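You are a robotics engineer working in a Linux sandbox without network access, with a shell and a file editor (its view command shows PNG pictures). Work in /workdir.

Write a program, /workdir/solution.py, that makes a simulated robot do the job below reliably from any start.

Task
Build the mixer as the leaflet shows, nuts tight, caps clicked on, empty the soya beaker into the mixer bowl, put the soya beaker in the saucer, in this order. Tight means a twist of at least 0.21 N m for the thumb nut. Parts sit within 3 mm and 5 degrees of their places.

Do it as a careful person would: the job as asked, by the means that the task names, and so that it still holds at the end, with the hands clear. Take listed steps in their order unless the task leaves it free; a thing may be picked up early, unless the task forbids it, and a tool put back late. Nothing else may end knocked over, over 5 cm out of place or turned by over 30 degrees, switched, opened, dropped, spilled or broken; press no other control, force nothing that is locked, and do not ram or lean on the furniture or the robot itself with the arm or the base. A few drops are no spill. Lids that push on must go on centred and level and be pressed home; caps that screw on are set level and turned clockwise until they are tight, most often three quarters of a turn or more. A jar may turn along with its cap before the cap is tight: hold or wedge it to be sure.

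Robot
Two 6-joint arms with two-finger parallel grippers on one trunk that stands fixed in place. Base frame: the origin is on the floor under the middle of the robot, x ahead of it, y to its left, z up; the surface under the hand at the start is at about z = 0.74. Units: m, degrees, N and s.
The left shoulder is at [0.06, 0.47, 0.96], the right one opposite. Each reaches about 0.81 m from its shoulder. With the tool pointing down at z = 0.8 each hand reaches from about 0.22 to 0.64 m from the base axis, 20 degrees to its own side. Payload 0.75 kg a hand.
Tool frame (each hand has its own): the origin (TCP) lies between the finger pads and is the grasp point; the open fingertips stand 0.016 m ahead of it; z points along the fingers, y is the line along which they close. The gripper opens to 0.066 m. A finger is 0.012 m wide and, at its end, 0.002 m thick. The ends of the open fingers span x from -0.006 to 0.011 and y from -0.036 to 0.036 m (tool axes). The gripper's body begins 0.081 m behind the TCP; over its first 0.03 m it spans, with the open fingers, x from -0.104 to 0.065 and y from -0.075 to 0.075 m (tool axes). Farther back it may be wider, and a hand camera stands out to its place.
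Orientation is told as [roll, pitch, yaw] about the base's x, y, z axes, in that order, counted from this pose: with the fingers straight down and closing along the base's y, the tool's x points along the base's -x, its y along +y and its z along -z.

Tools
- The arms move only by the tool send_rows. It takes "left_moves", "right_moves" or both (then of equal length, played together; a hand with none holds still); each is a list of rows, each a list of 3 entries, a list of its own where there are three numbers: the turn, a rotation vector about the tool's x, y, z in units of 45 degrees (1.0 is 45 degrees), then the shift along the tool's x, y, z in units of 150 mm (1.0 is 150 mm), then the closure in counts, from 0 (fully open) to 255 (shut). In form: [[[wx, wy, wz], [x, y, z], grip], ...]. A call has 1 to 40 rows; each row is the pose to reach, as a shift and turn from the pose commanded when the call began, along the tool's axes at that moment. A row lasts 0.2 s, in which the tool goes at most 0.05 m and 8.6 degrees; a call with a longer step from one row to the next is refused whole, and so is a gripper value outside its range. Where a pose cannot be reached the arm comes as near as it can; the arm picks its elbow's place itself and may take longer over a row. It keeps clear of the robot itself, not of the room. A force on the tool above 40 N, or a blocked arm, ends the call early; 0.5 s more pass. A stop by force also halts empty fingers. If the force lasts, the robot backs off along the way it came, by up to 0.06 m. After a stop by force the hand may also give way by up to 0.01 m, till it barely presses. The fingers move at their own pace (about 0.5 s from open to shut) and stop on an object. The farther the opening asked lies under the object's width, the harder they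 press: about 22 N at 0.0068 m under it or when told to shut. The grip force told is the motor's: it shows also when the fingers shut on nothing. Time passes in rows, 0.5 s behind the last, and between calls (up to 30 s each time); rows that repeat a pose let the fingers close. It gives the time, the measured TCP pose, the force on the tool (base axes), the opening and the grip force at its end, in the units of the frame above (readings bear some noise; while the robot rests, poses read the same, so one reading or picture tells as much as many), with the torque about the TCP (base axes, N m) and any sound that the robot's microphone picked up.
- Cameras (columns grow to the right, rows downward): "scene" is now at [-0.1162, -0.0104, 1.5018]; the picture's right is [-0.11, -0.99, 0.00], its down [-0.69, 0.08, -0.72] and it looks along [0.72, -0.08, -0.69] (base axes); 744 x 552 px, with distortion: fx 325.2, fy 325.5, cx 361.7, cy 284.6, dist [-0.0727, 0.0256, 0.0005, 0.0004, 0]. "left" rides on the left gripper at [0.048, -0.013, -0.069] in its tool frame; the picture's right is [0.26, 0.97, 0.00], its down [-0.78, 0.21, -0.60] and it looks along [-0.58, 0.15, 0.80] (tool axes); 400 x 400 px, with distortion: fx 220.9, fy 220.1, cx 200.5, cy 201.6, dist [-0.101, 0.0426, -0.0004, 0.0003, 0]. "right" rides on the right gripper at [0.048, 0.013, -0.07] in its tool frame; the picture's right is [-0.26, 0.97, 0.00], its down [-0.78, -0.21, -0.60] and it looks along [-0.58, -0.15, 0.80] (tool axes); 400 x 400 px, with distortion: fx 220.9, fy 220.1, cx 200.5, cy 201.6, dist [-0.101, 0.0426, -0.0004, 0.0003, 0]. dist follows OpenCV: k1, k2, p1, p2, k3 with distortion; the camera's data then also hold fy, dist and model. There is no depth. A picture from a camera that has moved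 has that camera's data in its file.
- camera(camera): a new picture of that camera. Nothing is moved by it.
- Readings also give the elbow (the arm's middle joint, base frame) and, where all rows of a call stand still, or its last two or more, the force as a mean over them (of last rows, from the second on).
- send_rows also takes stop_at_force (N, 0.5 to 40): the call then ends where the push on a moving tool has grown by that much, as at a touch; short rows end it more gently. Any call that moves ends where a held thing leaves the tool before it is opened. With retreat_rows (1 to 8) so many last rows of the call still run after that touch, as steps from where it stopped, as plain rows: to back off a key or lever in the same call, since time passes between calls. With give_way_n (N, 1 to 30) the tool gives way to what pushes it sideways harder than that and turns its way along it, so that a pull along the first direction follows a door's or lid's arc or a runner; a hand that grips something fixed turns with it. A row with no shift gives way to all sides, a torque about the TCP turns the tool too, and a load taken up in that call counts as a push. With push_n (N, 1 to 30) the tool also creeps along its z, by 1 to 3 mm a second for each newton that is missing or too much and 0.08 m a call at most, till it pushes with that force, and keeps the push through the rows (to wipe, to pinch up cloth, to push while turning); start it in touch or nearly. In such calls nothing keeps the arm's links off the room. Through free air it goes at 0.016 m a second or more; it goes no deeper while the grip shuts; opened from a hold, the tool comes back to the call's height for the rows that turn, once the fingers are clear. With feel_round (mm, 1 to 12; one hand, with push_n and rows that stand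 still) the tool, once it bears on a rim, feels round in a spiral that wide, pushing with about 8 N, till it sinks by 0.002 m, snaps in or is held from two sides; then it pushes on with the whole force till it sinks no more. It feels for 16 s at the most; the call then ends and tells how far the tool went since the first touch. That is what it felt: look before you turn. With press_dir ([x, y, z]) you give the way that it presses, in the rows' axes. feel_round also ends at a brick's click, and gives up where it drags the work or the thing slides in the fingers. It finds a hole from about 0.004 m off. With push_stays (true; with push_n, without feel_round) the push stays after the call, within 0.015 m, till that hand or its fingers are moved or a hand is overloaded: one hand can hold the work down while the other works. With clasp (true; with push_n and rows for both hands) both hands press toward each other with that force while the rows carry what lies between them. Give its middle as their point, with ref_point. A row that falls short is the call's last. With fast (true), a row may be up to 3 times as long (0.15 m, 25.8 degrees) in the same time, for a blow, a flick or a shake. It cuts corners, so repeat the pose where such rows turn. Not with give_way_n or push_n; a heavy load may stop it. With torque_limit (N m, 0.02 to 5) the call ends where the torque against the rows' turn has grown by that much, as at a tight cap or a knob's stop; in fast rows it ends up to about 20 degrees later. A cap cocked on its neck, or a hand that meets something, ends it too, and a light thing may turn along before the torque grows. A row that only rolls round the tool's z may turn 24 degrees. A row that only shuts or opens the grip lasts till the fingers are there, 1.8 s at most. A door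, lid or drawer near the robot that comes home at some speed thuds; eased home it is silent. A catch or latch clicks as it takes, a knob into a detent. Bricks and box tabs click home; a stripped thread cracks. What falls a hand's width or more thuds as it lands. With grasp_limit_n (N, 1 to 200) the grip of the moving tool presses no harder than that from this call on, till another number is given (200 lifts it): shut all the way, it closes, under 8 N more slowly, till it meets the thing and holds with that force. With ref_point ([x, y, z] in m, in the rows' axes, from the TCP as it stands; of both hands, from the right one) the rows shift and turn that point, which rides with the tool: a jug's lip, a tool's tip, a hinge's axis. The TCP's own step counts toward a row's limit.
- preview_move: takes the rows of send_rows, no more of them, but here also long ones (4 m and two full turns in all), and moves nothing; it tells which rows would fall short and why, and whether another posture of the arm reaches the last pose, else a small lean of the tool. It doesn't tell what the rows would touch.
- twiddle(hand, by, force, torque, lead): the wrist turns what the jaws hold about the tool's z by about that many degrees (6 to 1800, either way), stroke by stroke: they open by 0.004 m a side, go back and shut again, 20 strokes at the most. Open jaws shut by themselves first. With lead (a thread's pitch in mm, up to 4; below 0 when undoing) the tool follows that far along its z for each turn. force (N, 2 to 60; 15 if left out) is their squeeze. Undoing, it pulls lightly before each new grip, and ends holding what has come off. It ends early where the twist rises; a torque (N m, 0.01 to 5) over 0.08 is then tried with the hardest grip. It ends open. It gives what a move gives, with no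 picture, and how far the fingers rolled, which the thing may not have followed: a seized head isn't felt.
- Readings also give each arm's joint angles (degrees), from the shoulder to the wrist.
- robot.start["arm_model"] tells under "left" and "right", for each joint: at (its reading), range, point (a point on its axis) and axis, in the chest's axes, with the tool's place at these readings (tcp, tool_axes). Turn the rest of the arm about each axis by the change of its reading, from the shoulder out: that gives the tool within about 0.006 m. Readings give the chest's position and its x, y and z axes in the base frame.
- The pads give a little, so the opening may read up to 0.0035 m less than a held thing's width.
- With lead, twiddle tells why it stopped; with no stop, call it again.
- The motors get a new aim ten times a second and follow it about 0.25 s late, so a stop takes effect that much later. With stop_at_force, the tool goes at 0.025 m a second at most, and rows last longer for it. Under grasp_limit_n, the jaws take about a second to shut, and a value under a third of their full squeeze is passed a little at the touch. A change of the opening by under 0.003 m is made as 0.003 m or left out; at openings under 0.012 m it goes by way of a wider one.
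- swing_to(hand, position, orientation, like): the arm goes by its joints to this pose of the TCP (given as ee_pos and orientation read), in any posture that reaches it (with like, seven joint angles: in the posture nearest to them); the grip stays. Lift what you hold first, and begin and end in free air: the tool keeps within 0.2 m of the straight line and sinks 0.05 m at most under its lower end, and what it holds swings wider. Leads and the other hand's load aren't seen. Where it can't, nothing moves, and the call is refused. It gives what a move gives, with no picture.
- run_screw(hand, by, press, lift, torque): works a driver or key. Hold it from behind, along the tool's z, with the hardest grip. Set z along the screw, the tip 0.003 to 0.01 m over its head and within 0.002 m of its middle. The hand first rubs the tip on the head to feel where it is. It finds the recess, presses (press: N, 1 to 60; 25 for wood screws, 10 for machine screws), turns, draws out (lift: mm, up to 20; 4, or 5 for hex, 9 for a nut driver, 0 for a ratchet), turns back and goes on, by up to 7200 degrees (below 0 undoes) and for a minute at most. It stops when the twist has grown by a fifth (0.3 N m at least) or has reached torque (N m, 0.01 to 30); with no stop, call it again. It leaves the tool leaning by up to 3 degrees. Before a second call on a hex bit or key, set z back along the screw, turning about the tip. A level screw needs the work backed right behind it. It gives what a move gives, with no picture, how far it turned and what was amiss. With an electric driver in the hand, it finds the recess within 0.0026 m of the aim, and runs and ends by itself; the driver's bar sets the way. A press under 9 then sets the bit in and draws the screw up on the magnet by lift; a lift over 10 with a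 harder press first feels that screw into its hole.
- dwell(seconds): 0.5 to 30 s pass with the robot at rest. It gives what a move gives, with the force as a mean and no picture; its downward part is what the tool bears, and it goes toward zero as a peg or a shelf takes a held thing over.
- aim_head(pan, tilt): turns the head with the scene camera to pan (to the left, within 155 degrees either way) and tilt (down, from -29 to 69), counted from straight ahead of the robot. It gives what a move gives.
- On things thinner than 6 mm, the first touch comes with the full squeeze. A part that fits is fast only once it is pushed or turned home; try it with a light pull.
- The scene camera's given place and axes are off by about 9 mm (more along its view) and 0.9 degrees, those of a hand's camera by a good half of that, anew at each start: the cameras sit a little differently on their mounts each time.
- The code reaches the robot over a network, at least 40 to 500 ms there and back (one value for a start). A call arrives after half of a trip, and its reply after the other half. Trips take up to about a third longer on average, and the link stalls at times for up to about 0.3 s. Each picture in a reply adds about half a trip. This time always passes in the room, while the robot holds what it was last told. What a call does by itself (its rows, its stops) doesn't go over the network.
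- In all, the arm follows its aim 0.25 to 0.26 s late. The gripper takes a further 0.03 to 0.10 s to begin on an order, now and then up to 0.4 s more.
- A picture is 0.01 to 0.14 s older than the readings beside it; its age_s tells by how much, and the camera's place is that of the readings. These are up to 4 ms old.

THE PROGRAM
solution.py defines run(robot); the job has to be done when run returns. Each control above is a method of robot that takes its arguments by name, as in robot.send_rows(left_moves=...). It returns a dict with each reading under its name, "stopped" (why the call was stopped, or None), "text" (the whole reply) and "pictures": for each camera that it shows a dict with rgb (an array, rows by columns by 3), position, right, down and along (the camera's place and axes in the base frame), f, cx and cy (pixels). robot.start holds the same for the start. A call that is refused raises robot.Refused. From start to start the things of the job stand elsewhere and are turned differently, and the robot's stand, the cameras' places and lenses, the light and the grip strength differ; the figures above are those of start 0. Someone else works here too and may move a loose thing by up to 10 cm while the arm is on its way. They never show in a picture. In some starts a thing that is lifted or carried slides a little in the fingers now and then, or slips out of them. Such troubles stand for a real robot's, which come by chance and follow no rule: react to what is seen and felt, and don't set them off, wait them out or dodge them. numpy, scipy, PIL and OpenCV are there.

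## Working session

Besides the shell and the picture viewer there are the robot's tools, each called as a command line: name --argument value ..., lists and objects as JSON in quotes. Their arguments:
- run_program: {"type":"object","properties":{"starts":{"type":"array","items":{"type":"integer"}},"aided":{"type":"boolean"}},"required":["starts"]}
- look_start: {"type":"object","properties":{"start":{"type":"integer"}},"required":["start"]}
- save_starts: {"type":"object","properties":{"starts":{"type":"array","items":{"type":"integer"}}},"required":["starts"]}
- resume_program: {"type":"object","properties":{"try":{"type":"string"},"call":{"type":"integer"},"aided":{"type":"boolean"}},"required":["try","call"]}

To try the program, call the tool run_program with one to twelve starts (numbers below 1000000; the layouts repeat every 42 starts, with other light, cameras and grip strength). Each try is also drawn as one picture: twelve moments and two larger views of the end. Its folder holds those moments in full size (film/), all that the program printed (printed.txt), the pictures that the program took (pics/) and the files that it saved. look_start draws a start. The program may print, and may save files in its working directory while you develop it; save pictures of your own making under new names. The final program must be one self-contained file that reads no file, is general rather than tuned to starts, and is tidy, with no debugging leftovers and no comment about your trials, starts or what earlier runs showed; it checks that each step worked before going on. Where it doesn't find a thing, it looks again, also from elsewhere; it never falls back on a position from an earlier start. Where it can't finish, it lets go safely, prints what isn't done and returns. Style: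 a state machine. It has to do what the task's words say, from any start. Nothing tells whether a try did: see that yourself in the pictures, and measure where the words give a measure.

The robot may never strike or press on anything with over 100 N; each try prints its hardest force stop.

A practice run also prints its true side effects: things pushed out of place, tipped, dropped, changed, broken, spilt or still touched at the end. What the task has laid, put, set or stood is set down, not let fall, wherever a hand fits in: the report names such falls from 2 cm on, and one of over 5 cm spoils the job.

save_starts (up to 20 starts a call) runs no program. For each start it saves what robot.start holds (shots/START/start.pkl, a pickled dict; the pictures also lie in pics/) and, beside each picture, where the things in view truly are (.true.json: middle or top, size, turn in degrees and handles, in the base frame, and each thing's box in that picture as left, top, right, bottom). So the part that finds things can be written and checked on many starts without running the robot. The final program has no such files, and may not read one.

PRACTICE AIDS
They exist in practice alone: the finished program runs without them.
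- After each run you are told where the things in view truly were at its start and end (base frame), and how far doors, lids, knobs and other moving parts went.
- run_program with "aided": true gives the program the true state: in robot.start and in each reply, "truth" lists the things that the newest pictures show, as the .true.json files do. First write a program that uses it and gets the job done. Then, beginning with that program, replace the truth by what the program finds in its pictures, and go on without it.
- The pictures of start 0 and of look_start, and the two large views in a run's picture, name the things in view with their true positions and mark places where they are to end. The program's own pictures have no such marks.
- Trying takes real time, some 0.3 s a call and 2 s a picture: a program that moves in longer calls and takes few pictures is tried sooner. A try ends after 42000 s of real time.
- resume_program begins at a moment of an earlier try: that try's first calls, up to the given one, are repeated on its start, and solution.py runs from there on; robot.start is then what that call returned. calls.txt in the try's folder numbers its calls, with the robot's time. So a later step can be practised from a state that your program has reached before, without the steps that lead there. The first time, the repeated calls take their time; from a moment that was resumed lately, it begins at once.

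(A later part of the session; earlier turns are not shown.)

```bash
cd /workdir && cat src/z_job.py
```

```text
# ---------------------------------------------------------------------------
# The job, as a state machine
# ---------------------------------------------------------------------------

# The leaflet's steps: the part, its parent, and in mm its x and z on that and its Seat's three heights.
LEAFLET = [
    ("bowl", "stand", 0, 14, 6, 6, 1.5),
    ("paddle", "bowl", 0, 4, 16, 16, 1.5),
    ("sleeve", "stand", POST_X, 14, 123, 123, 1.5),
    ("sleeve", "stand", -POST_X, 14, 123, 123, 1.5),
    ("bridge", "stand", 0, 109, 28, 44, 1.5),
    ("bush", "bridge", 0, 0, 42, 42, 1.5),
    ("nut", "stand", POST_X, 119, 18, 18, 9),
    ("nut", "stand", -POST_X, 119, 18, 18, 9),
    ("crank", "paddle", 0, 111, 22, 22, 3.5),
    ("crank cap", "crank", CRANK_PIN_X, 12, 22, 22, 9),
    ("shaft cap", "paddle", 0, 122, 11, 11, 7),
]
SURVEY = {"left": [(0.34, 0.28), (0.58, 0.28), (0.52, 0.04), (0.34, 0.06)],
          "right": [(0.34, -0.52), (0.6, -0.5), (0.62, -0.27), (0.58, -0.05), (0.34, -0.04), (0.36, -0.27)]}
MOST_SETBACKS = 14
MOST_SEARCHES = 4
CHECKS = 3


class Step:
    """One part to fit, and how far that has got."""

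    def __init__(self, world, name, parent, x, z, *heights):
        self.name, self.presses = name, 0
        self.seat = Seat(world[parent], pose(p=(x * MM, 0, z * MM)), *np.array(heights) * MM)
        self.undo()

    @property
    def miss(self):
        return (self.thing.local - self.seat.local)[:3, 3]

    def undo(self):
        self.thing, self.checks, self.seated, self.done = None, 0, False, False

    def confirm(self, shift, tilt):
        """The part sits in its seat, with so many millimetres and degrees of play."""
        self.thing.home = self.seat.local[:3, 3]
        self.thing.play = np.array([shift * MM, shift * MM, np.inf, tilt * DEG, tilt * DEG, np.inf])
        self.seated, self.done = True, self.seat.proud < 5 * MM

    def guide_by(self, other):
        """From now on the part is kept in line by that of another step."""
        drop = (self.thing.pose - other.thing.pose)[2, 3]
        self.thing.attach(other.thing)
        self.seat = self.seat._replace(parent=other.thing, local=pose(p=UP * drop))
        self.confirm(0.4, 0.2)


class Job:
    """Each state is a method that returns the next one."""

    def __init__(self, robot):
        self.robot, self.world = robot, World()
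        self.hands = self.left, self.right = [Hand(robot, self.world, side) for side in ("left", "right")]
        self.left.other, self.right.other = self.right, self.left
        self.stand, self.beaker, self.saucer = (self.world[name] for name in ("stand", "beaker", "saucer"))
        self.steps = [Step(self.world, *entry) for entry in LEAFLET]
        self.building_place, self.plan = None, None
        self.gathered = self.stand_placed = self.room_made = self.emptied = self.beaker_placed = self.inspected = False
        self.setbacks, self.surveys, self.searches, self.stagings = Counter(), 0, Counter(), Counter()

    def run(self):
        state = self.wake
        while state:
            try:
                state = state()
            except (Setback, ValueError, self.robot.Refused) as setback:
                print("Setback:", setback)
                self.setbacks[self.left_to_do()[:1]] += 1
                state = self.recover if self.setbacks[self.left_to_do()[:1]] < MOST_SETBACKS else self.give_up

    # What is known

    @property
    def step(self):
        return next((step for step in self.steps if not step.done), None)

    @property
    def lost(self):
        return [thing for thing in self.world.things if thing.loose and (not thing.known or thing.missed > 1)
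                and self.searches[thing] < MOST_SEARCHES]

    def left_to_do(self):
        return tuple(["fit the " + step.name for step in self.steps if not step.done] +
                     ["empty the beaker"] * (not self.emptied) + ["put the beaker in the saucer"] * (not self.beaker_placed))

    def nearest_hand(self, point):
        return self.left if point[1] > 0.04 else self.right

    def destination(self, thing):
        """Where a thing is to go once the stand is at the building place."""
        step = next((step for step in self.steps if step.name == thing.name and not step.thing), None)
        if thing is self.stand:
            return self.building_place
        if thing is self.beaker:
            return raised(self.saucer.pose, SAUCER_FLOOR)
        return self.destination(step.seat.parent) @ step.seat.local if step else thing.pose

    def targets(self, step):
        """The poses that will do for a step's part. The crank is to lie along the bridge."""
        seated = step.seat.parent.pose @ step.seat.local
        if step.name != "crank":
            return KINDS[step.name].alike(seated)
        return [T for T in KINDS["paddle"].alike(seated) if abs(T[:3, 0] @ self.stand.pose[:3, 0]) > 0.7]

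    # States

    def wake(self):
        for hand in self.hands:
            hand.wake()
        return self.survey

    def choose(self):
        step = self.step
        if self.lost:
            return self.seek
        if not all(thing.known for thing in self.world.things if thing.name not in ("board", "leaflet")
                   if thing.name in (step and step.name, "stand") or not step):
            return self.give_up
        if not self.gathered:
            return self.gather
        if not self.stand_placed:
            return self.walk_stand
        if not self.room_made:
            return self.make_room
        if step and step.checks:
            return self.check_seat
        if step:
            return self.fetch if not step.seated else self.tighten_nut if step.name == "nut" else self.press_cap
        if not self.emptied:
            return self.empty_beaker
        return self.place_beaker if not self.beaker_placed else self.inspect if not self.inspected else self.finish

    def survey(self):
        """Looks over the whole table, from other places each time, and finds what isn't known."""
        views, shift = [], rot_z(2.4 * self.surveys)[:, 0] * 0.05 * bool(self.surveys)
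        self.surveys += 1
        for hand in sorted(self.hands, key=lambda hand: hand.parked):
            for xy in SURVEY[hand.side]:
                with contextlib.suppress(NoViewpoint):
                    views.append(hand.peer(np.r_[xy, TABLE_Z] + shift, 0.36, unit(6 * shift - UP), high=True))
        for thing in self.lost:
            if thing.name == "bowl" and self.surveys == 1:
                measure_table(self.world, views)
            self.searches[thing] = 0 if find(thing, views, most=4 + 4 * self.surveys) else self.searches[thing] + 1
        return self.choose

    def seek(self):
        """Looks for a lost thing round about where it was; after that, everywhere."""
        thing = self.lost[0]
        if self.searches[thing]:
            return self.survey
        self.searches[thing], thing.known, views = 1, False, []
        point = np.r_[thing.middle[:2], TABLE_Z]
        for offset in ((0, 0, 0), (-0.05, 0.06, 0), (-0.05, -0.06, 0)):
            with contextlib.suppress(NoViewpoint):
                views.append(self.nearest_hand(point).peer(point + offset, 0.32, high=True))
        if views and find(thing, views, 0.65):
            self.searches[thing] = 0
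        return self.choose

    def gather(self):
        """Drags in the parts that lie where neither hand can take them."""
        self.world.blocked = []
        for thing in self.world.standing():
            if thing.kind.pinches and remoteness(self.hands, thing.middle) > 0.02:
                self.examine(thing)
                if not plan_carry(self.hands, thing, thing.pose, [thing.pose], LIFT, rough=True):
                    if self.drag_in(thing):
                        return self.choose
                    if thing.middle[0] > 0.5 and self.stagings[self.stand] < 8:
                        self.world.blocked.append(thing)
        self.gathered = True
        return self.choose

    def walk_stand(self):
        """Clears the stand's way and swings it on by one pull, till it stands well for the work."""
        self.building_place = self.stand.pose
        self.world.reserved = [(MIXER, self.building_place)]
        self.stagings[self.stand] += 1
        tried = set()
        for _, swings, in_the_way in plan_walks(self.hands, self.stand):
            if not swings or self.stagings[self.stand] > 30:
                self.stand_placed, self.world.blocked = not self.world.blocked, []
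                self.gathered = not self.stand_placed
                return self.choose
            attempt = *swings[0][:3], *in_the_way
            pulling = attempt not in tried and plan_pull(self.hands, self.stand, swings[0], *in_the_way)
            tried.add(attempt)
            if pulling:
                break
        else:
            raise Setback("the stand can't be drawn nearer")
        self.building_place = pose_at(swings[-1].places[-1])
        self.world.reserved = [(MIXER, self.building_place)]
        cramped = [] if in_the_way or self.world.blocked else [thing for thing in self.cramped() if self.stagings[thing] < 3]
        self.world.reserved += [(self.stand.shape, pose_at(place)) for swing in swings for place in swing.places[::2]]
        if in_the_way:
            self.stage_any(in_the_way)
        elif not self.stage_some(cramped):
            hand, grasp = pulling
            self.gathered = not self.world.blocked
            pull(hand, self.stand, swings[0], grasp)
            hand.look(self.stand)
            hand.peer(self.stand.middle, 0.3, wanted=[self.stand])
        return self.choose

    def make_room(self):
        """Moves away the parts that the finished mixer would put out of reach."""
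        self.room_made = not self.stage_some([thing for thing in self.cramped() if self.stagings[thing] < 5])
        return self.choose

    def fetch(self):
        """Picks up the next part, or first moves it to where that is easier."""
        step, plans = self.step, []
        things = [step.thing] if step.thing else [thing for thing in self.world.all(step.name) if thing.loose]
        thing = min(things, key=lambda thing: (self.stagings[thing], norm(thing.middle - self.right.shoulder)))
        self.examine(thing)
        targets, rise = self.targets(step), step.seat.rise + 0.02
        plan = plan_carry(self.hands, thing, thing.pose, targets, rise)
        if thing.loose and (not plan or plan.cost > 6 and self.stagings[thing] < 2):
            staging = plan_staging(self.hands, thing, self.right, targets, rise)
            if staging and (not plan or staging.cost + 2.5 < plan.cost):
                self.stage(thing, staging)
                return self.choose
        if not plan:
            if not self.drag_in(thing):
                self.clear_round(thing)
            return self.choose
        self.plan, step.checks = plan, CHECKS * (not thing.loose)
        (pick_up if thing.loose else take_hold)(thing, plan)
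        step.undo()
        return self.fit

    def fit(self):
        """Brings the held part down to its seat and lets it go there."""
        step, hand = self.step, self.plan.hand
        fitting = Fitting(hand, step.seat, self.plan)
        self.left.clicked = self.right.clicked = False
        if not fitting.engaged:
            fitting.approach()
            if not fitting.find_way_in(step.seat.entry):
                raise Setback("the %s does not find its way in" % step.name)
        fitting.work_down()
        if step.name == "crank":
            fitting.turn_along(self.stand)
        step.thing, step.checks = hand.held, CHECKS
        fitting.let_go()
        return self.check_seat

    def check_seat(self):
        """Makes sure by eye that the part sits where it belongs."""
        step = self.step
        step.checks -= 1
        if not self.shows(step.thing, 25 * (CHECKS - 1 - step.checks)):
            if not step.checks:
                step.thing.lose()
                step.undo()
            raise Setback("the %s does not show in its place" % step.name)
        step.checks = 0
        if step.miss[2] > step.seat.proud + 1.5 * MM or norm(step.miss[:2]) > 4 * MM:
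            raise Setback("the %s is not home" % step.name)
        step.confirm(2 if step.name == "bowl" else 1.2, 10 if step.name == "crank" else 1.2)
        if step.name == "bush":
            next(other for other in self.steps if other.name == "paddle").guide_by(step)
        return self.choose

    def tighten_nut(self):
        step = self.step
        step.seated = step.done = tighten(self.right, step.thing, step.seat)
        if not step.done:
            raise Setback("the nut did not get tight")
        return self.choose

    def press_cap(self):
        step = self.step
        press(self.right, step.thing)
        step.presses += 1
        self.world["crank"].loosen(variances([0, 0, 1], [4, 4, 0]))
        step.done = any(hand.clicked for hand in self.hands) or step.presses > 2 and step.miss[2] < MM
        if not step.done:
            step.seated = step.presses % 3 > 0
            raise Setback("the %s did not click" % step.name)
        return self.choose

    def empty_beaker(self):
        """Pours with whichever hand can; hands the beaker over to the right one by way of the table if need be."""
        beaker, self.beaker_placed = self.beaker, False
        starts = {hand: pouring_starts(hand, beaker, self.stand) for hand in self.hands}
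        plans = [plan_carry([hand], beaker, beaker.pose, start[0], 0.0, start[1]) for hand, start in starts.items() if start]
        plan = min(filter(None, plans), key=first, default=None)
        if not plan:
            start = starts[self.right]
            self.stage(beaker, start and plan_staging(self.hands, beaker, self.right, start[0], 0.0, start[1]))
            return self.choose
        origin = beaker.pose
        pick_up(beaker, plan)
        pour(plan.hand, self.stand)
        self.emptied = True
        if plan.hand is self.right:
            set_down(plan.hand, origin, (origin @ plan.grasp.held)[:3, :3])
        return self.place_beaker

    def place_beaker(self):
        """Stands the beaker in the saucer, and looks into it."""
        beaker, hand = self.beaker, self.left
        targets = beaker.kind.alike(raised(self.saucer.pose, SAUCER_FLOOR))
        if not beaker.held:
            plan = plan_carry([hand], beaker, beaker.pose, targets, LIFT)
            if not plan:
                self.stage(beaker, plan_staging(self.hands, beaker, hand, targets, LIFT))
                return self.choose
            pick_up(beaker, plan)
        set_down(hand, *easiest_target(hand, targets, self.saucer), self.saucer)
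        view = hand.peer(apply(beaker.pose, UP * 0.085), 0.17, wanted=[beaker, self.saucer])
        if beaker.missed or norm((beaker.pose - self.saucer.pose)[:2, 3]) > 0.015:
            raise Setback("the beaker does not stand in the saucer")
        self.beaker_placed, self.emptied = True, not shows_beans(view, beaker)
        if not self.emptied:
            raise Setback("there are still beans in the beaker")
        return self.choose

    def inspect(self):
        """A last look at the whole mixer."""
        self.inspected = True
        for step in self.steps:
            if step.name != "bush" and not self.shows(step.thing) or norm(step.miss) > 3 * MM:
                print("In doubt: the %s may not sit as it should" % step.name)
        return self.choose

    def recover(self):
        """Gets the hands free and empty again."""
        for hand in self.hands:
            if not hand.parked:
                hand.relax()
                if hand.held:
                    self.unload(hand)
                else:
                    hand.set_grip(max(hand.gap, 0.02), 2)
                    hand.withdraw()
        return self.choose

    def give_up(self):
        for hand in self.hands:
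            with contextlib.suppress(Setback, self.robot.Refused):
                if hand.held:
                    self.unload(hand)
        return self.finish()

    def finish(self):
        for hand in self.hands:
            with contextlib.suppress(Setback, self.robot.Refused):
                hand.park()
        print("Not done: " + ", ".join(self.left_to_do()) if self.left_to_do() else "The job is done.")

    # Actions that several states share

    def examine(self, thing):
        """Looks from close by at a thing that may have toppled, from above and toward one of its ends."""
        if thing.kind.topples and thing.loose and not thing.examined and (thing.name != "sleeve" or thing.pose[2, 2] < 0.9):
            hand = self.nearest_hand(thing.middle)
            outward = unit((thing.middle - hand.shoulder) * [1, 1, 0])
            axis = thing.pose[:3, 2] * np.sign(thing.pose[:3, 2] @ outward) if abs(thing.pose[2, 2]) < 0.5 else outward
            thing.known = False
            views = [hand.peer(thing.middle, 0.135 + thing.shape.radius, sight) for sight in (-UP, unit(axis - UP))]
            if not make_out(thing, views):
                raise Setback("the %s is not where it was seen" % thing.name)

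    def shows(self, thing, side=0):
        """Looks at a part on the mixer from up to three sides. True as soon as it shows."""
        hand = self.nearest_hand(thing.middle)
        outward = unit((thing.middle - hand.shoulder) * [1, 1, 0])
        for turn in (side, side + 50, side - 50):
            with contextlib.suppress(NoViewpoint):
                hand.peer(thing.middle, 0.14 + thing.shape.radius, unit(rot_z(turn * DEG) @ outward - 0.8 * UP))
                if hand.look(thing.parent, thing) or hand.seen[thing]:
                    return True
        return False

    def cramped(self):
        """The parts that could not be taken once the mixer stands at the building place."""
        for thing in self.world.standing():
            near = plate_distances(place_of(self.building_place), thing.middle[None, :2])[0] < 0.16 + thing.shape.radius
            if near and thing.kind.pinches and thing.name not in ("bowl", "paddle"):
                self.examine(thing)
                plan = plan_carry(self.hands, thing, thing.pose, [thing.pose], LIFT, rough=True, foresee=True)
                if not plan or plan.opening - plan.grasp.pinch.width < 7 * MM:
                    yield thing

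    def stage_some(self, things):
        """Like stage_any, but tells whether it worked."""
        with contextlib.suppress(NoWay):
            return bool(things) and not self.stage_any(things)

    def stage(self, thing, plan):
        self.stagings[thing] += 1
        if not plan or self.stagings[thing] > 8:
            raise NoWay("there is no handier place for the %s" % thing.name)
        pick_up(thing, plan)
        set_down(plan.hand, plan.target, (plan.target @ plan.grasp.held)[:3, :3])

    def stage_any(self, things):
        """Moves the first of the things that can be taken to a handier place."""
        for thing in things:
            self.examine(thing)
            finisher = self.left if thing.name in ("bowl", "beaker") else self.right
            targets = thing.kind.alike(self.destination(thing))
            plan = plan_staging(self.hands, thing, finisher, targets, LIFT)
            if plan and plan.hand is not finisher and plan.cost > HOPELESS - 5 and not self.stand_placed:
                self.world.reserved = []  # the other hand will take it on before the stand comes
                plan = plan_staging(self.hands, thing, finisher, targets, LIFT)
            thing.stubborn += 1 if plan else 3
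            if plan:
                self.stage(thing, plan)
            if plan or self.drag_in(thing):
                return
        raise NoWay("the %s can't be moved" % things[0].name)

    def drag_in(self, thing):
        """Drags a remote thing to where it is easier to take, if that can be done."""
        plan = thing.loose and not thing.kind.vessel and self.stagings[thing] < 8 and plan_drag(self.hands, thing)
        if plan:
            self.stagings[thing] += 1
            drag(thing, plan)
        return bool(plan)

    def clear_round(self, thing):
        """Moves a neighbour away from a thing that the fingers can't get at."""
        back = inv(thing.pose)
        gaps = {other: thing.shape.distance(apply(back @ other.pose, other.shape.cloud), 0.15)
                for other in self.world.standing(thing) if other.loose and other.kind.pinches}
        near = sorted((other for other in gaps if gaps[other] < 0.15), key=lambda other: gaps[other] + 0.03 * self.stagings[other])
        if not near:
            raise NoWay("the %s can't be taken" % thing.name)
        self.world.reserved.append((ELBOW_ROOM, pose_at(np.r_[thing.middle[:2], 0])))
        self.stage_any(near)

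    def unload(self, hand):
        """Lifts what a hand holds clear of the mixer and sets it on the table."""
        thing = hand.held
        over_mixer = plate_distances(place_of(self.stand.pose), thing.middle[None, :2])[0] == 0
        hand.lift(max(TABLE_Z + 0.16 - thing.pose[2, 3], 0.01) if over_mixer else 0.02)
        hand.check()
        hand.look(thing)
        put_aside(hand)


def run(robot):
    Job(robot).run()
```

```bash
cd /workdir && cat src/f_arm.py
```

```text
# ---------------------------------------------------------------------------
# The arms: kinematics, and moves that allow for the joints' play
# ---------------------------------------------------------------------------

class Setback(Exception):
    """A step did not work as meant; the state machine decides how to go on."""


class NoViewpoint(Setback):
    """There is no place from which to look at something."""


class NoWay(Setback):
    """No way was found to take or move a thing."""


def orientation_matrix(roll_pitch_yaw):
    return Rotation.from_euler("xyz", roll_pitch_yaw, degrees=True).as_matrix() @ TOOL_DOWN


def raised(T, height):
    return T + np.outer([0, 0, height, 0], [0, 0, 0, 1])


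def within(miss, allowed):
    return norm(miss[:2]) < allowed[0] and (np.abs(miss) < allowed).all()


class Arm:
    UPPER, CRANKED, FOREARM, HAND = 0.30585, 11.227 * DEG, 0.3, 0.1998
    LOWEST = np.radians([-120, -95, 14, -150, 18, -168])
    HIGHEST = np.radians([120, 68, 165, 150, 120, 168])
    EASY = np.radians([[-90, -60, 50, -60, 45, -110], [90, 50, 140, 60, 110, 110], [30, 20, 20, 60, 20, 50]])
    OFFSETS = np.radians([1.0, 0.4, 0.5, 2.6, 2.0, 2.6])
    WANDER = np.radians([0.04, 0.04, 0.06, 0.08, 0.08, 0.08])
    SCATTER = np.radians([0.09, 0.13, 0.18, 0.13, 0.16, 0.13])
    LEARNABLE = np.radians([[0.8, 1.8, 3.0, 2.0, 2.0, 1.5], [0.1, 0.5, 0.3, 0.12, 0.15, 0.12]]).T
    STIFFNESS = np.array([130, 180, 180, 35, 35, 7.4])
    OPENING = 0.066

    def __init__(self, robot, estimator, side):
        self.robot, self.estimator, self.side = robot, estimator, side
        self.sign = 1 if side == "right" else -1
        self.shoulder = np.array([0.06, -0.47 * self.sign, 0.96])
        self.errors = np.zeros(15)
        self.index = estimator.enrol(self, np.diag(np.r_[self.OFFSETS, self.WANDER, 0.005, 0.005, 0.001] ** 2))
        self.q = None
        self.read(robot.start)
        self.command = self.q.copy()
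        self.learnt, self.doubt = np.zeros((6, 2)), np.tile(np.diag([25.0, 0.5]), (6, 1, 1))
        self.grip, self.held, self.stopped, self.clicked = 0, None, None, False

    # Kinematics. Joint vectors are readings; poses are true ones, as far as the filter knows.

    def chain(self, q):
        """The nominal tool pose, and each joint's axis and a point on it."""
        turret = rot_z(q[0])
        elbow = self.shoulder + (turret @ rot_y(q[1] + self.CRANKED))[:, 2] * self.UPPER
        forearm = turret @ rot_y(q[1] + q[2])
        wrist = elbow + forearm[:, 2] * self.FOREARM
        rolled = forearm @ rot_z(q[3])
        R = rolled @ rot_y(q[4]) @ rot_z(q[5])
        axes = np.array([UP, turret[:, 1], turret[:, 1], forearm[:, 2], rolled[:, 1], R[:, 2]])
        points = np.array([self.shoulder, self.shoulder, elbow, wrist, wrist, wrist])
        return pose(R, wrist + R[:, 2] * self.HAND), axes, points

    def inverse(self, T):
        """The nominal joint angles for a tool pose, or for an array of them."""
        w = T[..., :3, 3] - T[..., :3, 2] * self.HAND - self.shoulder
        a, b, d = self.UPPER, self.FOREARM, np.linalg.norm(w, axis=-1)
        lift = np.arccos(np.clip((a * a + d * d - b * b) / (2 * a * d), -1, 1))
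        bend = np.arccos(np.clip((d * d - a * a - b * b) / (2 * a * b), -1, 1))
        q1, q2 = np.arctan2(w[..., 1], w[..., 0]), np.arccos(w[..., 2] / d) - lift - self.CRANKED
        q3 = bend + self.CRANKED
        c1, s1, c, s = (f(angle)[..., None] for angle in (q1, q2 + q3) for f in (np.cos, np.sin))
        outward, y = c1 * T[..., 0, :3] + s1 * T[..., 1, :3], c1 * T[..., 1, :3] - s1 * T[..., 0, :3]
        x, z = c * outward - s * T[..., 2, :3], s * outward + c * T[..., 2, :3]
        return np.stack([q1, q2, q3, np.arctan2(y[..., 2], x[..., 2]), np.arccos(np.clip(z[..., 2], -1, 1)),
                         np.arctan2(z[..., 1], -z[..., 0])], -1)

    def shift(self, step):
        self.errors += step

    def tool_at(self, q):
        T = self.chain(q + self.errors[:6] + self.errors[6:12])[0]
        T[:3, 3] += self.errors[12:]
        return T

    @property
    def pose(self):
        return self.tool_at(self.q)

    def locate(self):
        _, axes, points = self.chain(self.q + self.errors[:6])
        twists = np.vstack([cross(points + self.errors[12:], axes).T, axes.T])
        J = self.estimator.locate()[1]
        J[:, self.index] = np.hstack([twists, twists, np.eye(6, 3)])
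        return self.pose, J

    def readings_for(self, T):
        return self.inverse(T - pose(np.eye(3), self.errors[12:]) + np.eye(4)) - self.errors[:6] - self.errors[6:12]

    def solve(self, T, margin=0.0):
        """The readings at which the tool truly is at T, or None if it can't get there."""
        q = self.readings_for(T)
        return q if (q > self.LOWEST + margin).all() and (q < self.HIGHEST - margin).all() else None

    def strain(self, T):
        """How awkward tool poses are for the arm; infinite where they are out of reach."""
        q = self.readings_for(T)
        beyond = np.maximum(0, np.maximum(self.EASY[0] - q, q - self.EASY[1])) / self.EASY[2]
        reached = ((q > self.LOWEST + 2.5 * DEG) & (q < self.HIGHEST - 2.5 * DEG)).all(-1)
        return np.where(reached, (beyond ** 2).sum(-1), np.inf)

    # Readings

    def note(self, T):
        """Takes in a read tool pose; the part of the arm's error that wanders fades with travel."""
        q = self.inverse(T)
        if self.q is not None:
            keep = np.exp(-norm(q - self.q) / (40 * DEG) - 0.01)
            wander = slice(self.index.start + 6, self.index.start + 12)
            self.errors[6:12] *= keep
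            self.estimator.replace(wander, keep * np.eye(len(self.estimator.P))[wander])
            self.estimator.P[wander, wander] += (1 - keep ** 2) * np.diag(self.WANDER ** 2)
        self.q = q

    def read(self, reply):
        side = self.side
        self.read_pose = pose(orientation_matrix(reply[side + "_orientation"]), reply[side + "_ee_pos"])
        self.gap, self.force = reply[side + "_finger_gap"], np.array(reply[side + "_ft_force"])
        self.twist = self.read_pose[:3, 2] @ reply[side + "_ft_torque"]
        self.note(self.read_pose)
        return reply

    # Moves

    def play(self, q):
        """The middle and half the width of the band, counted from the command, in which the readings rest."""
        T, axes, points = self.chain(q)
        moment = 9 * (points[3] + T[:3, 2] * 0.085 - points)
        moment[1:3] += 7.75 * (points[2] - points[1:3]) + 4 * (points[3] - points[1:3])
        load = (cross(moment, -UP) * axes).sum(1)
        sag = [0, 0.25, 0.4, 0, 0, 0] + load * [0, 0.14, 0, 0.45, 0.3, 0]
        half = [0.14, 0.5, 0.42, 0.15, 0.18, 0.15] + load * [0, 0.08, 0, 0, 0, 0]
        return sag * DEG + self.learnt[:, 0], half * DEG + self.learnt[:, 1]

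    def learn_play(self, miss, sense, travel):
        """A small Kalman filter for each joint. The band's middle changes with the posture."""
        keep = np.exp(-travel / 0.25 - 0.002)
        self.doubt[:, 0, 0] += (1 - keep ** 2) * (25 - self.doubt[:, 0, 0])
        self.doubt[:, [0, 1], [1, 0]] *= keep
        dragged = (sense == 0) & (np.abs(miss) > 0.15 * DEG)
        sense = np.where(dragged, np.sign(miss), sense)
        h = np.column_stack([np.abs(sense), -sense])
        Ph = np.einsum("jab,jb->ja", self.doubt, h)
        gain = Ph / (1 + (h * Ph).sum(1, keepdims=True))
        self.doubt -= gain[:, :, None] * Ph[:, None]
        self.learnt = np.clip(self.learnt + gain * miss[:, None], -self.LEARNABLE, self.LEARNABLE)

    def commands_along(self, path):
        """Commands that make the readings follow path, where that ends, and which way each joint went last."""
        commands, last, sense = [], self.q, np.zeros(6)
        for q in path:
            moving = np.abs(q - last) > 0.02 * DEG
            sense = np.where(moving, np.sign(q - last), sense)
            sag, half = self.play(q)
            if not commands:
                commands.append(last - sag + sense * half)
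            last = np.where(moving, q, last)
            commands.append(last - sag + sense * half)
        return commands, last, sense

    def rows_for(self, commands):
        """Splits the commands into steps that a row may take."""
        steps, last = [], self.command
        for q in commands:
            count, load = 0, 1.0
            while load >= 1:
                count = int(max(count, 1) * load - 1e-9) + 1
                part = [last + (q - last) * k / count for k in range(count + 1)]
                tools = [self.chain(p)[0] for p in part]
                gaps = [pose_gap(a, b) for a, b in zip(tools, tools[1:])]
                turn = 8.3 * DEG if (q != last)[:5].any() else 23 * DEG
                load = max(max(norm(gap[:3]) / 0.048, norm(gap[3:]) / turn) for gap in gaps)
            steps += part[1:]
            last = q
        return steps

    def send(self, commands, **options):
        """Plays joint commands; returns the last reply."""
        steps = self.rows_for(commands)
        while True:
            batch, steps = steps[:40], steps[40:]
            back = inv(self.chain(self.command)[0])
            rows = [[list(rot_log(D[:3, :3]) / (45 * DEG)), list(D[:3, 3] / 0.15), self.grip]
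                    for D in (back @ self.chain(q)[0] for q in batch)]
            reply = self.read(self.robot.send_rows(**{self.side + "_moves": rows}, **options))
            self.command = batch[-1]
            self.clicked |= any(word in str(reply.get("heard")) for word in ("snap", "click"))
            self.stopped = reply["stopped"] or next((key for key in reply if "out of reach" in key), None)
            if self.stopped:
                self.command = self.q.copy()
            if self.stopped or not steps:
                return reply

    def follow(self, path, rest=3, contact=False, **options):
        """Moves along a path of readings and ends with the motors at ease. Free moves teach it the play."""
        travel = 0.4 * norm((path[-1] - self.q)[:5])
        if travel > 0.1:
            self.learnt[:, 0] *= 0.3
        commands, end, sense = self.commands_along(path)
        reply = self.send(commands + commands[-1:] * rest + [end - self.play(end)[0]], **options)
        self.learn_play(*((0 * end, 0 * sense) if self.stopped or contact else (self.q - end, sense)), travel)
        return reply

    def ramp(self, command, rows, rest):
        return self.send([self.command + (command - self.command) * min(1, (k + 1) / rows) for k in range(rows + rest)])

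    def relax(self, rows=1):
        """Takes the load off the motors where the arm stands."""
        return self.ramp(self.q - self.play(self.q)[0], rows, rows > 1)

    def bear(self, q, force, point):
        """Commands the posture q, and so far beyond it that a point of the tool pushes with the force."""
        torques = force @ self.levers(point)[:3]
        sag, half = self.play(q)
        return self.ramp(q - sag + np.clip(torques, -1, 1) * half + torques / self.STIFFNESS, 2, 2)

    def straight(self, goal, step=0.02, start=None):
        """Readings along the straight way to goal, or None."""
        start = self.pose if start is None else start
        gap = pose_gap(goal, start)
        count = int(max(norm(gap[:3]), norm(gap[3:]) * 0.2) / step) + 1
        path = [self.solve(nudged(start, gap * (k + 1) / count), -2 * DEG) for k in range(count)]
        if any(q is None for q in path):
            return None
        return path if np.abs(np.diff([self.readings_for(start)] + path, axis=0)).max() < 30 * DEG else None

    def move(self, goal, step=0.02, **options):
        path = self.straight(goal, step)
        if path is None:
            raise Setback("a straight move is out of reach")
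        return self.follow(path, **options)

    def levers(self, point):
        """How a point of the tool shifts, and how the tool turns, with each joint."""
        T, axes, points = self.chain(self.q + self.errors[:6])
        return np.vstack([cross(axes, apply(T, point) - points).T, axes.T])

    def miss(self, goal, point):
        return np.r_[apply(goal, point) - apply(self.pose, point), pose_gap(goal, self.pose)[3:]]

    def trim(self, miss, levers, allowed):
        """The change of readings that best makes up for a miss. Each joint that moves adds scatter."""
        miss, J = miss / allowed, levers / allowed[:, None]
        best = miss @ miss, np.zeros(6)
        for choice in range(1, 64):
            free, dq = [j for j in range(6) if choice >> j & 1], np.zeros(6)
            dq[free] = np.linalg.lstsq(J[:, free], miss, rcond=1e-3)[0]
            cost = norm(J @ dq - miss) ** 2 + 0.5 * norm((J * self.SCATTER)[:, free]) ** 2
            if cost < best[0]:
                best = cost, dq
        return best[1]

    def settle(self, goal, point=(0, 0, 0), across=MM, along=2 * MM, lean=DEG, tries=5, hover=0.0):
        """Brings a point of the tool to its place in goal, or to where a dip by hover will take it there."""
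        allowed = np.array([across, across, along, lean, lean, lean])
        for _ in range(tries):
            miss, levers = self.miss(goal, point), self.levers(point)
            if hover:
                shear = np.eye(6)
                shear[:2, 2] = -levers[:2, 1] / levers[2, 1]
                miss, levers = shear @ miss + np.eye(6)[2] * hover, shear @ levers
            dq = self.trim(miss, levers, allowed)
            if within(miss, allowed) or not dq.any():
                break
            self.follow([self.q + dq])
            if self.stopped:
                break

    def dip(self, point, depth):
        """Lowers a point of the tool by the shoulder alone, which bears lightly on whatever stops it."""
        step = -np.eye(6)[1] * depth / self.levers(point)[2, 1]
        self.follow([self.q + step / 2, self.q + step], 4, depth > 0)

    def set_grip(self, gap, rows=1, **options):
        self.grip = int(np.clip(round(255 * (1 - gap / self.OPENING)), 0, 255))
        return self.send([self.command] * rows, **options)

    def swing(self, T):
        """A long move through free air that also puts the command at a known place."""
        angles = Rotation.from_matrix(T[:3, :3] @ TOOL_DOWN).as_euler("xyz", degrees=True)
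        self.read(self.robot.swing_to(hand=self.side, position=list(T[:3, 3]), orientation=list(angles)))
        self.command = self.inverse(T)
```

```bash
cd /workdir && cat src/g_sight.py src/e_estimator.py
```

```text
# ---------------------------------------------------------------------------
# Cameras, and what their pictures tell the filter
# ---------------------------------------------------------------------------

def in_work_area(points):
    x, y = points[..., 0], points[..., 1]
    return (x > 0.2) & (x < 0.86) & (y > -0.74) & (y < 0.5)


class View(Picture):
    """A picture from a hand's camera, with the arm's readings at that moment."""

    def __init__(self, camera, data):
        super().__init__(data)
        self.camera = camera
        camera.parent.note(self.given_pose @ inv(camera.given_mount))
        self.q, self.gap = camera.parent.q, camera.parent.gap
        self.grid = np.mgrid[0:self.height:2, 0:self.width:2][::-1].reshape(2, -1).T
        self.far = self.rays(self.grid + 0.5) * 2
        self.silhouettes = {}
        self.cover_fingers()

    @property
    def pose(self):
        return self.camera.parent.tool_at(self.q) @ self.camera.local

    def locate(self):
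        arm = self.camera.parent
        now, arm.q = arm.q, self.q
        located = self.camera.locate()
        arm.q = now
        return located

    def on_plane(self, pixels, height):
        """Where the pixels' rays meet a level plane; far outside the room if they don't."""
        T = self.pose
        rays = self.rays(pixels) @ T[:3, :3].T
        return T[:3, 3] + rays * ((height - T[2, 3]) / np.minimum(rays[:, 2:], -1e-6))

    def pixels_of(self, points):
        """Where points of the base frame fall in the picture, and which of them do."""
        points = apply(inv(self.pose), points)
        pixels = self.project(points)
        return pixels, (points[..., 2] > 0.03) & self.shows(pixels)

    def silhouette(self, shape, T, margin=0.0):
        """The pixels that a shape at T, in the camera's frame, covers."""
        back = inv(T)
        mask = shape.hides(back[:3, 3], apply(back, self.far), margin).reshape(self.height // 2, -1)
        return mask.repeat(2, 0).repeat(2, 1)

    def cover_fingers(self):
        mask = self.silhouette(finger_shape(self.gap), inv(self.camera.local)).astype(np.uint8)
        self.covered, self.cache = cv2.dilate(mask, cv2.getStructuringElement(cv2.MORPH_ELLIPSE, (7, 7))), {}


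class Camera(Frame):
    def __init__(self, arm):
        self.given_mount = inv(arm.read_pose) @ Picture(self.fetch(arm)).given_pose
        axes = np.kron(np.eye(2), self.given_mount[:3, :3])
        super().__init__(arm.estimator, arm, self.given_mount, axes @ variances([3.5, 3.5, 7.0], 0.4) @ axes.T)
        self.table_colours = []

    @staticmethod
    def fetch(arm):
        return arm.robot.camera(camera=arm.side)["pictures"][arm.side]

    def shoot(self):
        view = View(self, self.fetch(self.parent))
        view.balance(self.table_colour(view))
        return view

    def table_colour(self, view):
        """The commonest colour in the work area, checked against earlier pictures."""
        pixels = view.grid[::3]
        pixels = pixels[in_work_area(view.on_plane(pixels, TABLE_Z)) & view.shows(pixels)]
        logs = np.log(view.rgb[pixels[:, 1], pixels[:, 0]] + 2)
        logs = logs[logs.mean(1) > np.log(35)]
        guess = np.median(self.table_colours or logs, axis=0)
        for _ in range(3):
            alike = logs[(np.abs(np.diff(logs - guess, axis=1)).max(1) < 0.09)]
            if len(alike) < 300:
                break
            guess = np.median(alike, axis=0)
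        else:
            self.table_colours.append(guess)
        return np.exp((guess + np.median(self.table_colours or [guess], axis=0)) / 2)

    def calibrate(self):
        """Fixes the camera's mount by where the fingers show."""
        view = self.shoot()
        view.covered[:] = 0
        T, A = relative(self.parent, self)
        fit = Fit(view, finger_shape(view.gap), T, self.estimator.spread(A) + variances(0.3, 0.05))
        if fit.support > 0.7:
            self.estimator.correct(A, fit.information, fit.pull + fit.information @ pose_gap(fit.pose, T))
        return fit.support > 0.7


class Thing(Frame):
    """A thing of the job. It lies about (its parent is the base), is held, or sits in the mixer."""

    def __init__(self, world, name):
        super().__init__(world.estimator, world.estimator, np.eye(4), np.zeros((6, 6)))
        self.world, self.name = world, name
        self.known, self.examined, self.missed, self.stubborn, self.failed = False, False, 0, 0, []
        self.home, self.play = None, None

    @property
    def kind(self):
        return KINDS[self.name]

    @property
    def shape(self):
        return self.kind.shape

    @property
    def loose(self):
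        return self.parent is self.estimator

    @property
    def held(self):
        return isinstance(self.parent, Arm)

    @property
    def middle(self):
        return apply(self.pose, self.shape.centre)

    def reset(self, parent, local, covariance):
        super().reset(parent, local, covariance)
        self.home = None

    def lose(self):
        """It has to be found anew, somewhere on the table."""
        self.attach(self.estimator)
        self.known, self.examined, self.home = False, False, None

    def confine(self):
        """Keeps it within the play of its seat, or out of the table, whatever a picture made of it."""
        tilt = cross(UP, self.local[:3, 2])
        if self.home is not None:
            off = np.r_[self.local[:3, 3] - self.home, tilt]
            self.shift(np.clip(off, -self.play, self.play) - off)
        elif self.loose and self.known:
            sunk = TABLE_Z - (apply(self.pose, self.shape.corners)[:, 2].min() if self.kind.topples else self.pose[2, 3])
            self.shift(np.r_[UP * max(sunk, 0), tilt * (self.kind.topples - 1)])

    def slack(self):
        """How it may have shifted unnoticed, in its parent's axes."""
        if self.loose:
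            return variances([1.5, 1.5, 0.1], [0.05, 0.05, 1.0])
        if not self.held:
            return variances([0.5, 0.5, 1.0], [0.3, 0.3, 1.0])
        A = np.eye(6)
        A[:3, 3:] = skew([0, 0, 8 * MM] - self.local[:3, 3])
        slide = np.r_[self.parent.pose[2, :3] * [1, 0, 1], 0, 0, 0] * 1.5 * MM
        return A @ variances([0.5, 0.2, 0.5], [0.6, 1.3, 0.6]) @ A.T + np.outer(slide, slide)


def blockers_for(thing, viewpoint):
    """The other things that may stand in the way of seeing thing, in the camera's frame."""
    back = inv(viewpoint)
    target = apply(back, thing.middle)
    blockers = []
    for other in thing.world.things:
        if other is not thing and other.known:
            T = back @ other.pose
            centre = apply(T, other.shape.centre)
            along = np.clip(centre @ target / (target @ target), 0, 1)
            if norm(centre - along * target) < other.shape.radius + thing.shape.radius:
                blockers.append((other.shape, T, 0.8 * MM))
    return blockers


def observe(picture, thing, wanted=True):
    """Fits a thing in a picture and tells the filter. Returns True, False, or None if it is out of view."""
    estimator = thing.estimator
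    T, A = relative(thing, picture)
    slack = A[:, thing.index] @ thing.slack() @ A[:, thing.index].T
    blockers = blockers_for(thing, picture.pose)
    fit = Fit(picture, thing.shape, T, estimator.spread(A) + slack, blockers)
    if fit.length < 25:
        return None
    for seed in range(1, 5):
        if wanted and fit.support < 0.7:
            wide = Fit(picture, thing.shape, T, estimator.spread(A) + 4 * seed * slack, blockers, seed)
            fit = wide if wide.support > fit.support + 0.08 and wide.length > 0.7 * fit.length else fit
    if fit.support < 0.45 or fit.surprise > 5 + 8 * soft(fit.support, 0.7, 0.9):
        thing.missed += wanted
        return False
    H = fit.information
    pull = fit.pull + H @ pose_gap(fit.pose, T)
    for share in (0.3 if thing.held else 0.002, 1, 4, 12, 40):
        thing.loosen(thing.slack() * share)
        if pull @ np.linalg.pinv(H + H @ estimator.spread(A) @ H, rcond=1e-10) @ pull < 25:
            break
    estimator.correct(A, H, pull)
    for other in thing.world.things:
        other.confine()
    while isinstance(thing, Thing):
        thing.missed, thing = 0, thing.parent
    return True
# ---------------------------------------------------------------------------
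# One Kalman filter over the arms' errors, the cameras' mounts and the things' poses
# ---------------------------------------------------------------------------

def variances(shift_mm, turn_deg):
    return np.diag(np.r_[np.broadcast_to(shift_mm, 3) * MM, np.broadcast_to(turn_deg, 3) * DEG] ** 2)


class Estimator:
    """Also stands for the base frame, the root of all frames."""

    def __init__(self):
        self.P = np.zeros((0, 0))
        self.members = []
        self.pose = np.eye(4)

    def enrol(self, member, covariance):
        index = slice(len(self.P), len(self.P) + len(covariance))
        self.P = np.pad(self.P, (0, len(covariance)))
        self.P[index, index] = covariance
        self.members.append(member)
        return index

    def locate(self):
        return np.eye(4), np.zeros((6, len(self.P)))

    def spread(self, A):
        return A @ self.P @ A.T

    def correct(self, A, information, pull):
        PA = self.P @ A.T
        gain = PA @ np.linalg.inv(np.eye(len(A)) + information @ A @ PA)
        self.P -= gain @ information @ PA.T
        self.P = (self.P + self.P.T) / 2
        step = gain @ pull
        for member in self.members:
            member.shift(step[member.index])

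    def replace(self, index, A):
        """Redefines the states at index as A times the present states."""
        F = np.eye(len(self.P))
        F[index] = A
        self.P = F @ self.P @ F.T


class Frame:
    """An estimated pose that rides on a parent: the base, a hand or another thing."""

    def __init__(self, estimator, parent, local, covariance):
        self.estimator, self.parent, self.local = estimator, parent, local
        self.index = estimator.enrol(self, covariance)

    def shift(self, step):
        self.local = nudged(self.local, step)

    def locate(self):
        """The pose in the base frame, and its twist for each state of the filter."""
        outer, J = self.parent.locate()
        T = outer @ self.local
        J[:, self.index] += twist_map(outer[:3, :3], T[:3, 3])
        return T, J

    @property
    def pose(self):
        return self.parent.pose @ self.local

    def attach(self, parent):
        self.local, A = relative(self, parent)
        self.estimator.replace(self.index, A)
        self.parent = parent

    def loosen(self, covariance):
        self.estimator.P[self.index, self.index] += covariance

    def reset(self, parent, local, covariance):
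        self.parent, self.local = parent, local
        self.estimator.replace(self.index, 0)
        self.loosen(covariance)


def relative(frame, viewer):
    """The pose of frame in viewer's frame, and its nudge for each state of the filter."""
    (T, J), (outer, Jo) = frame.locate(), viewer.locate()
    return inv(outer) @ T, np.linalg.solve(twist_map(outer[:3, :3], T[:3, 3]), J - Jo)
```

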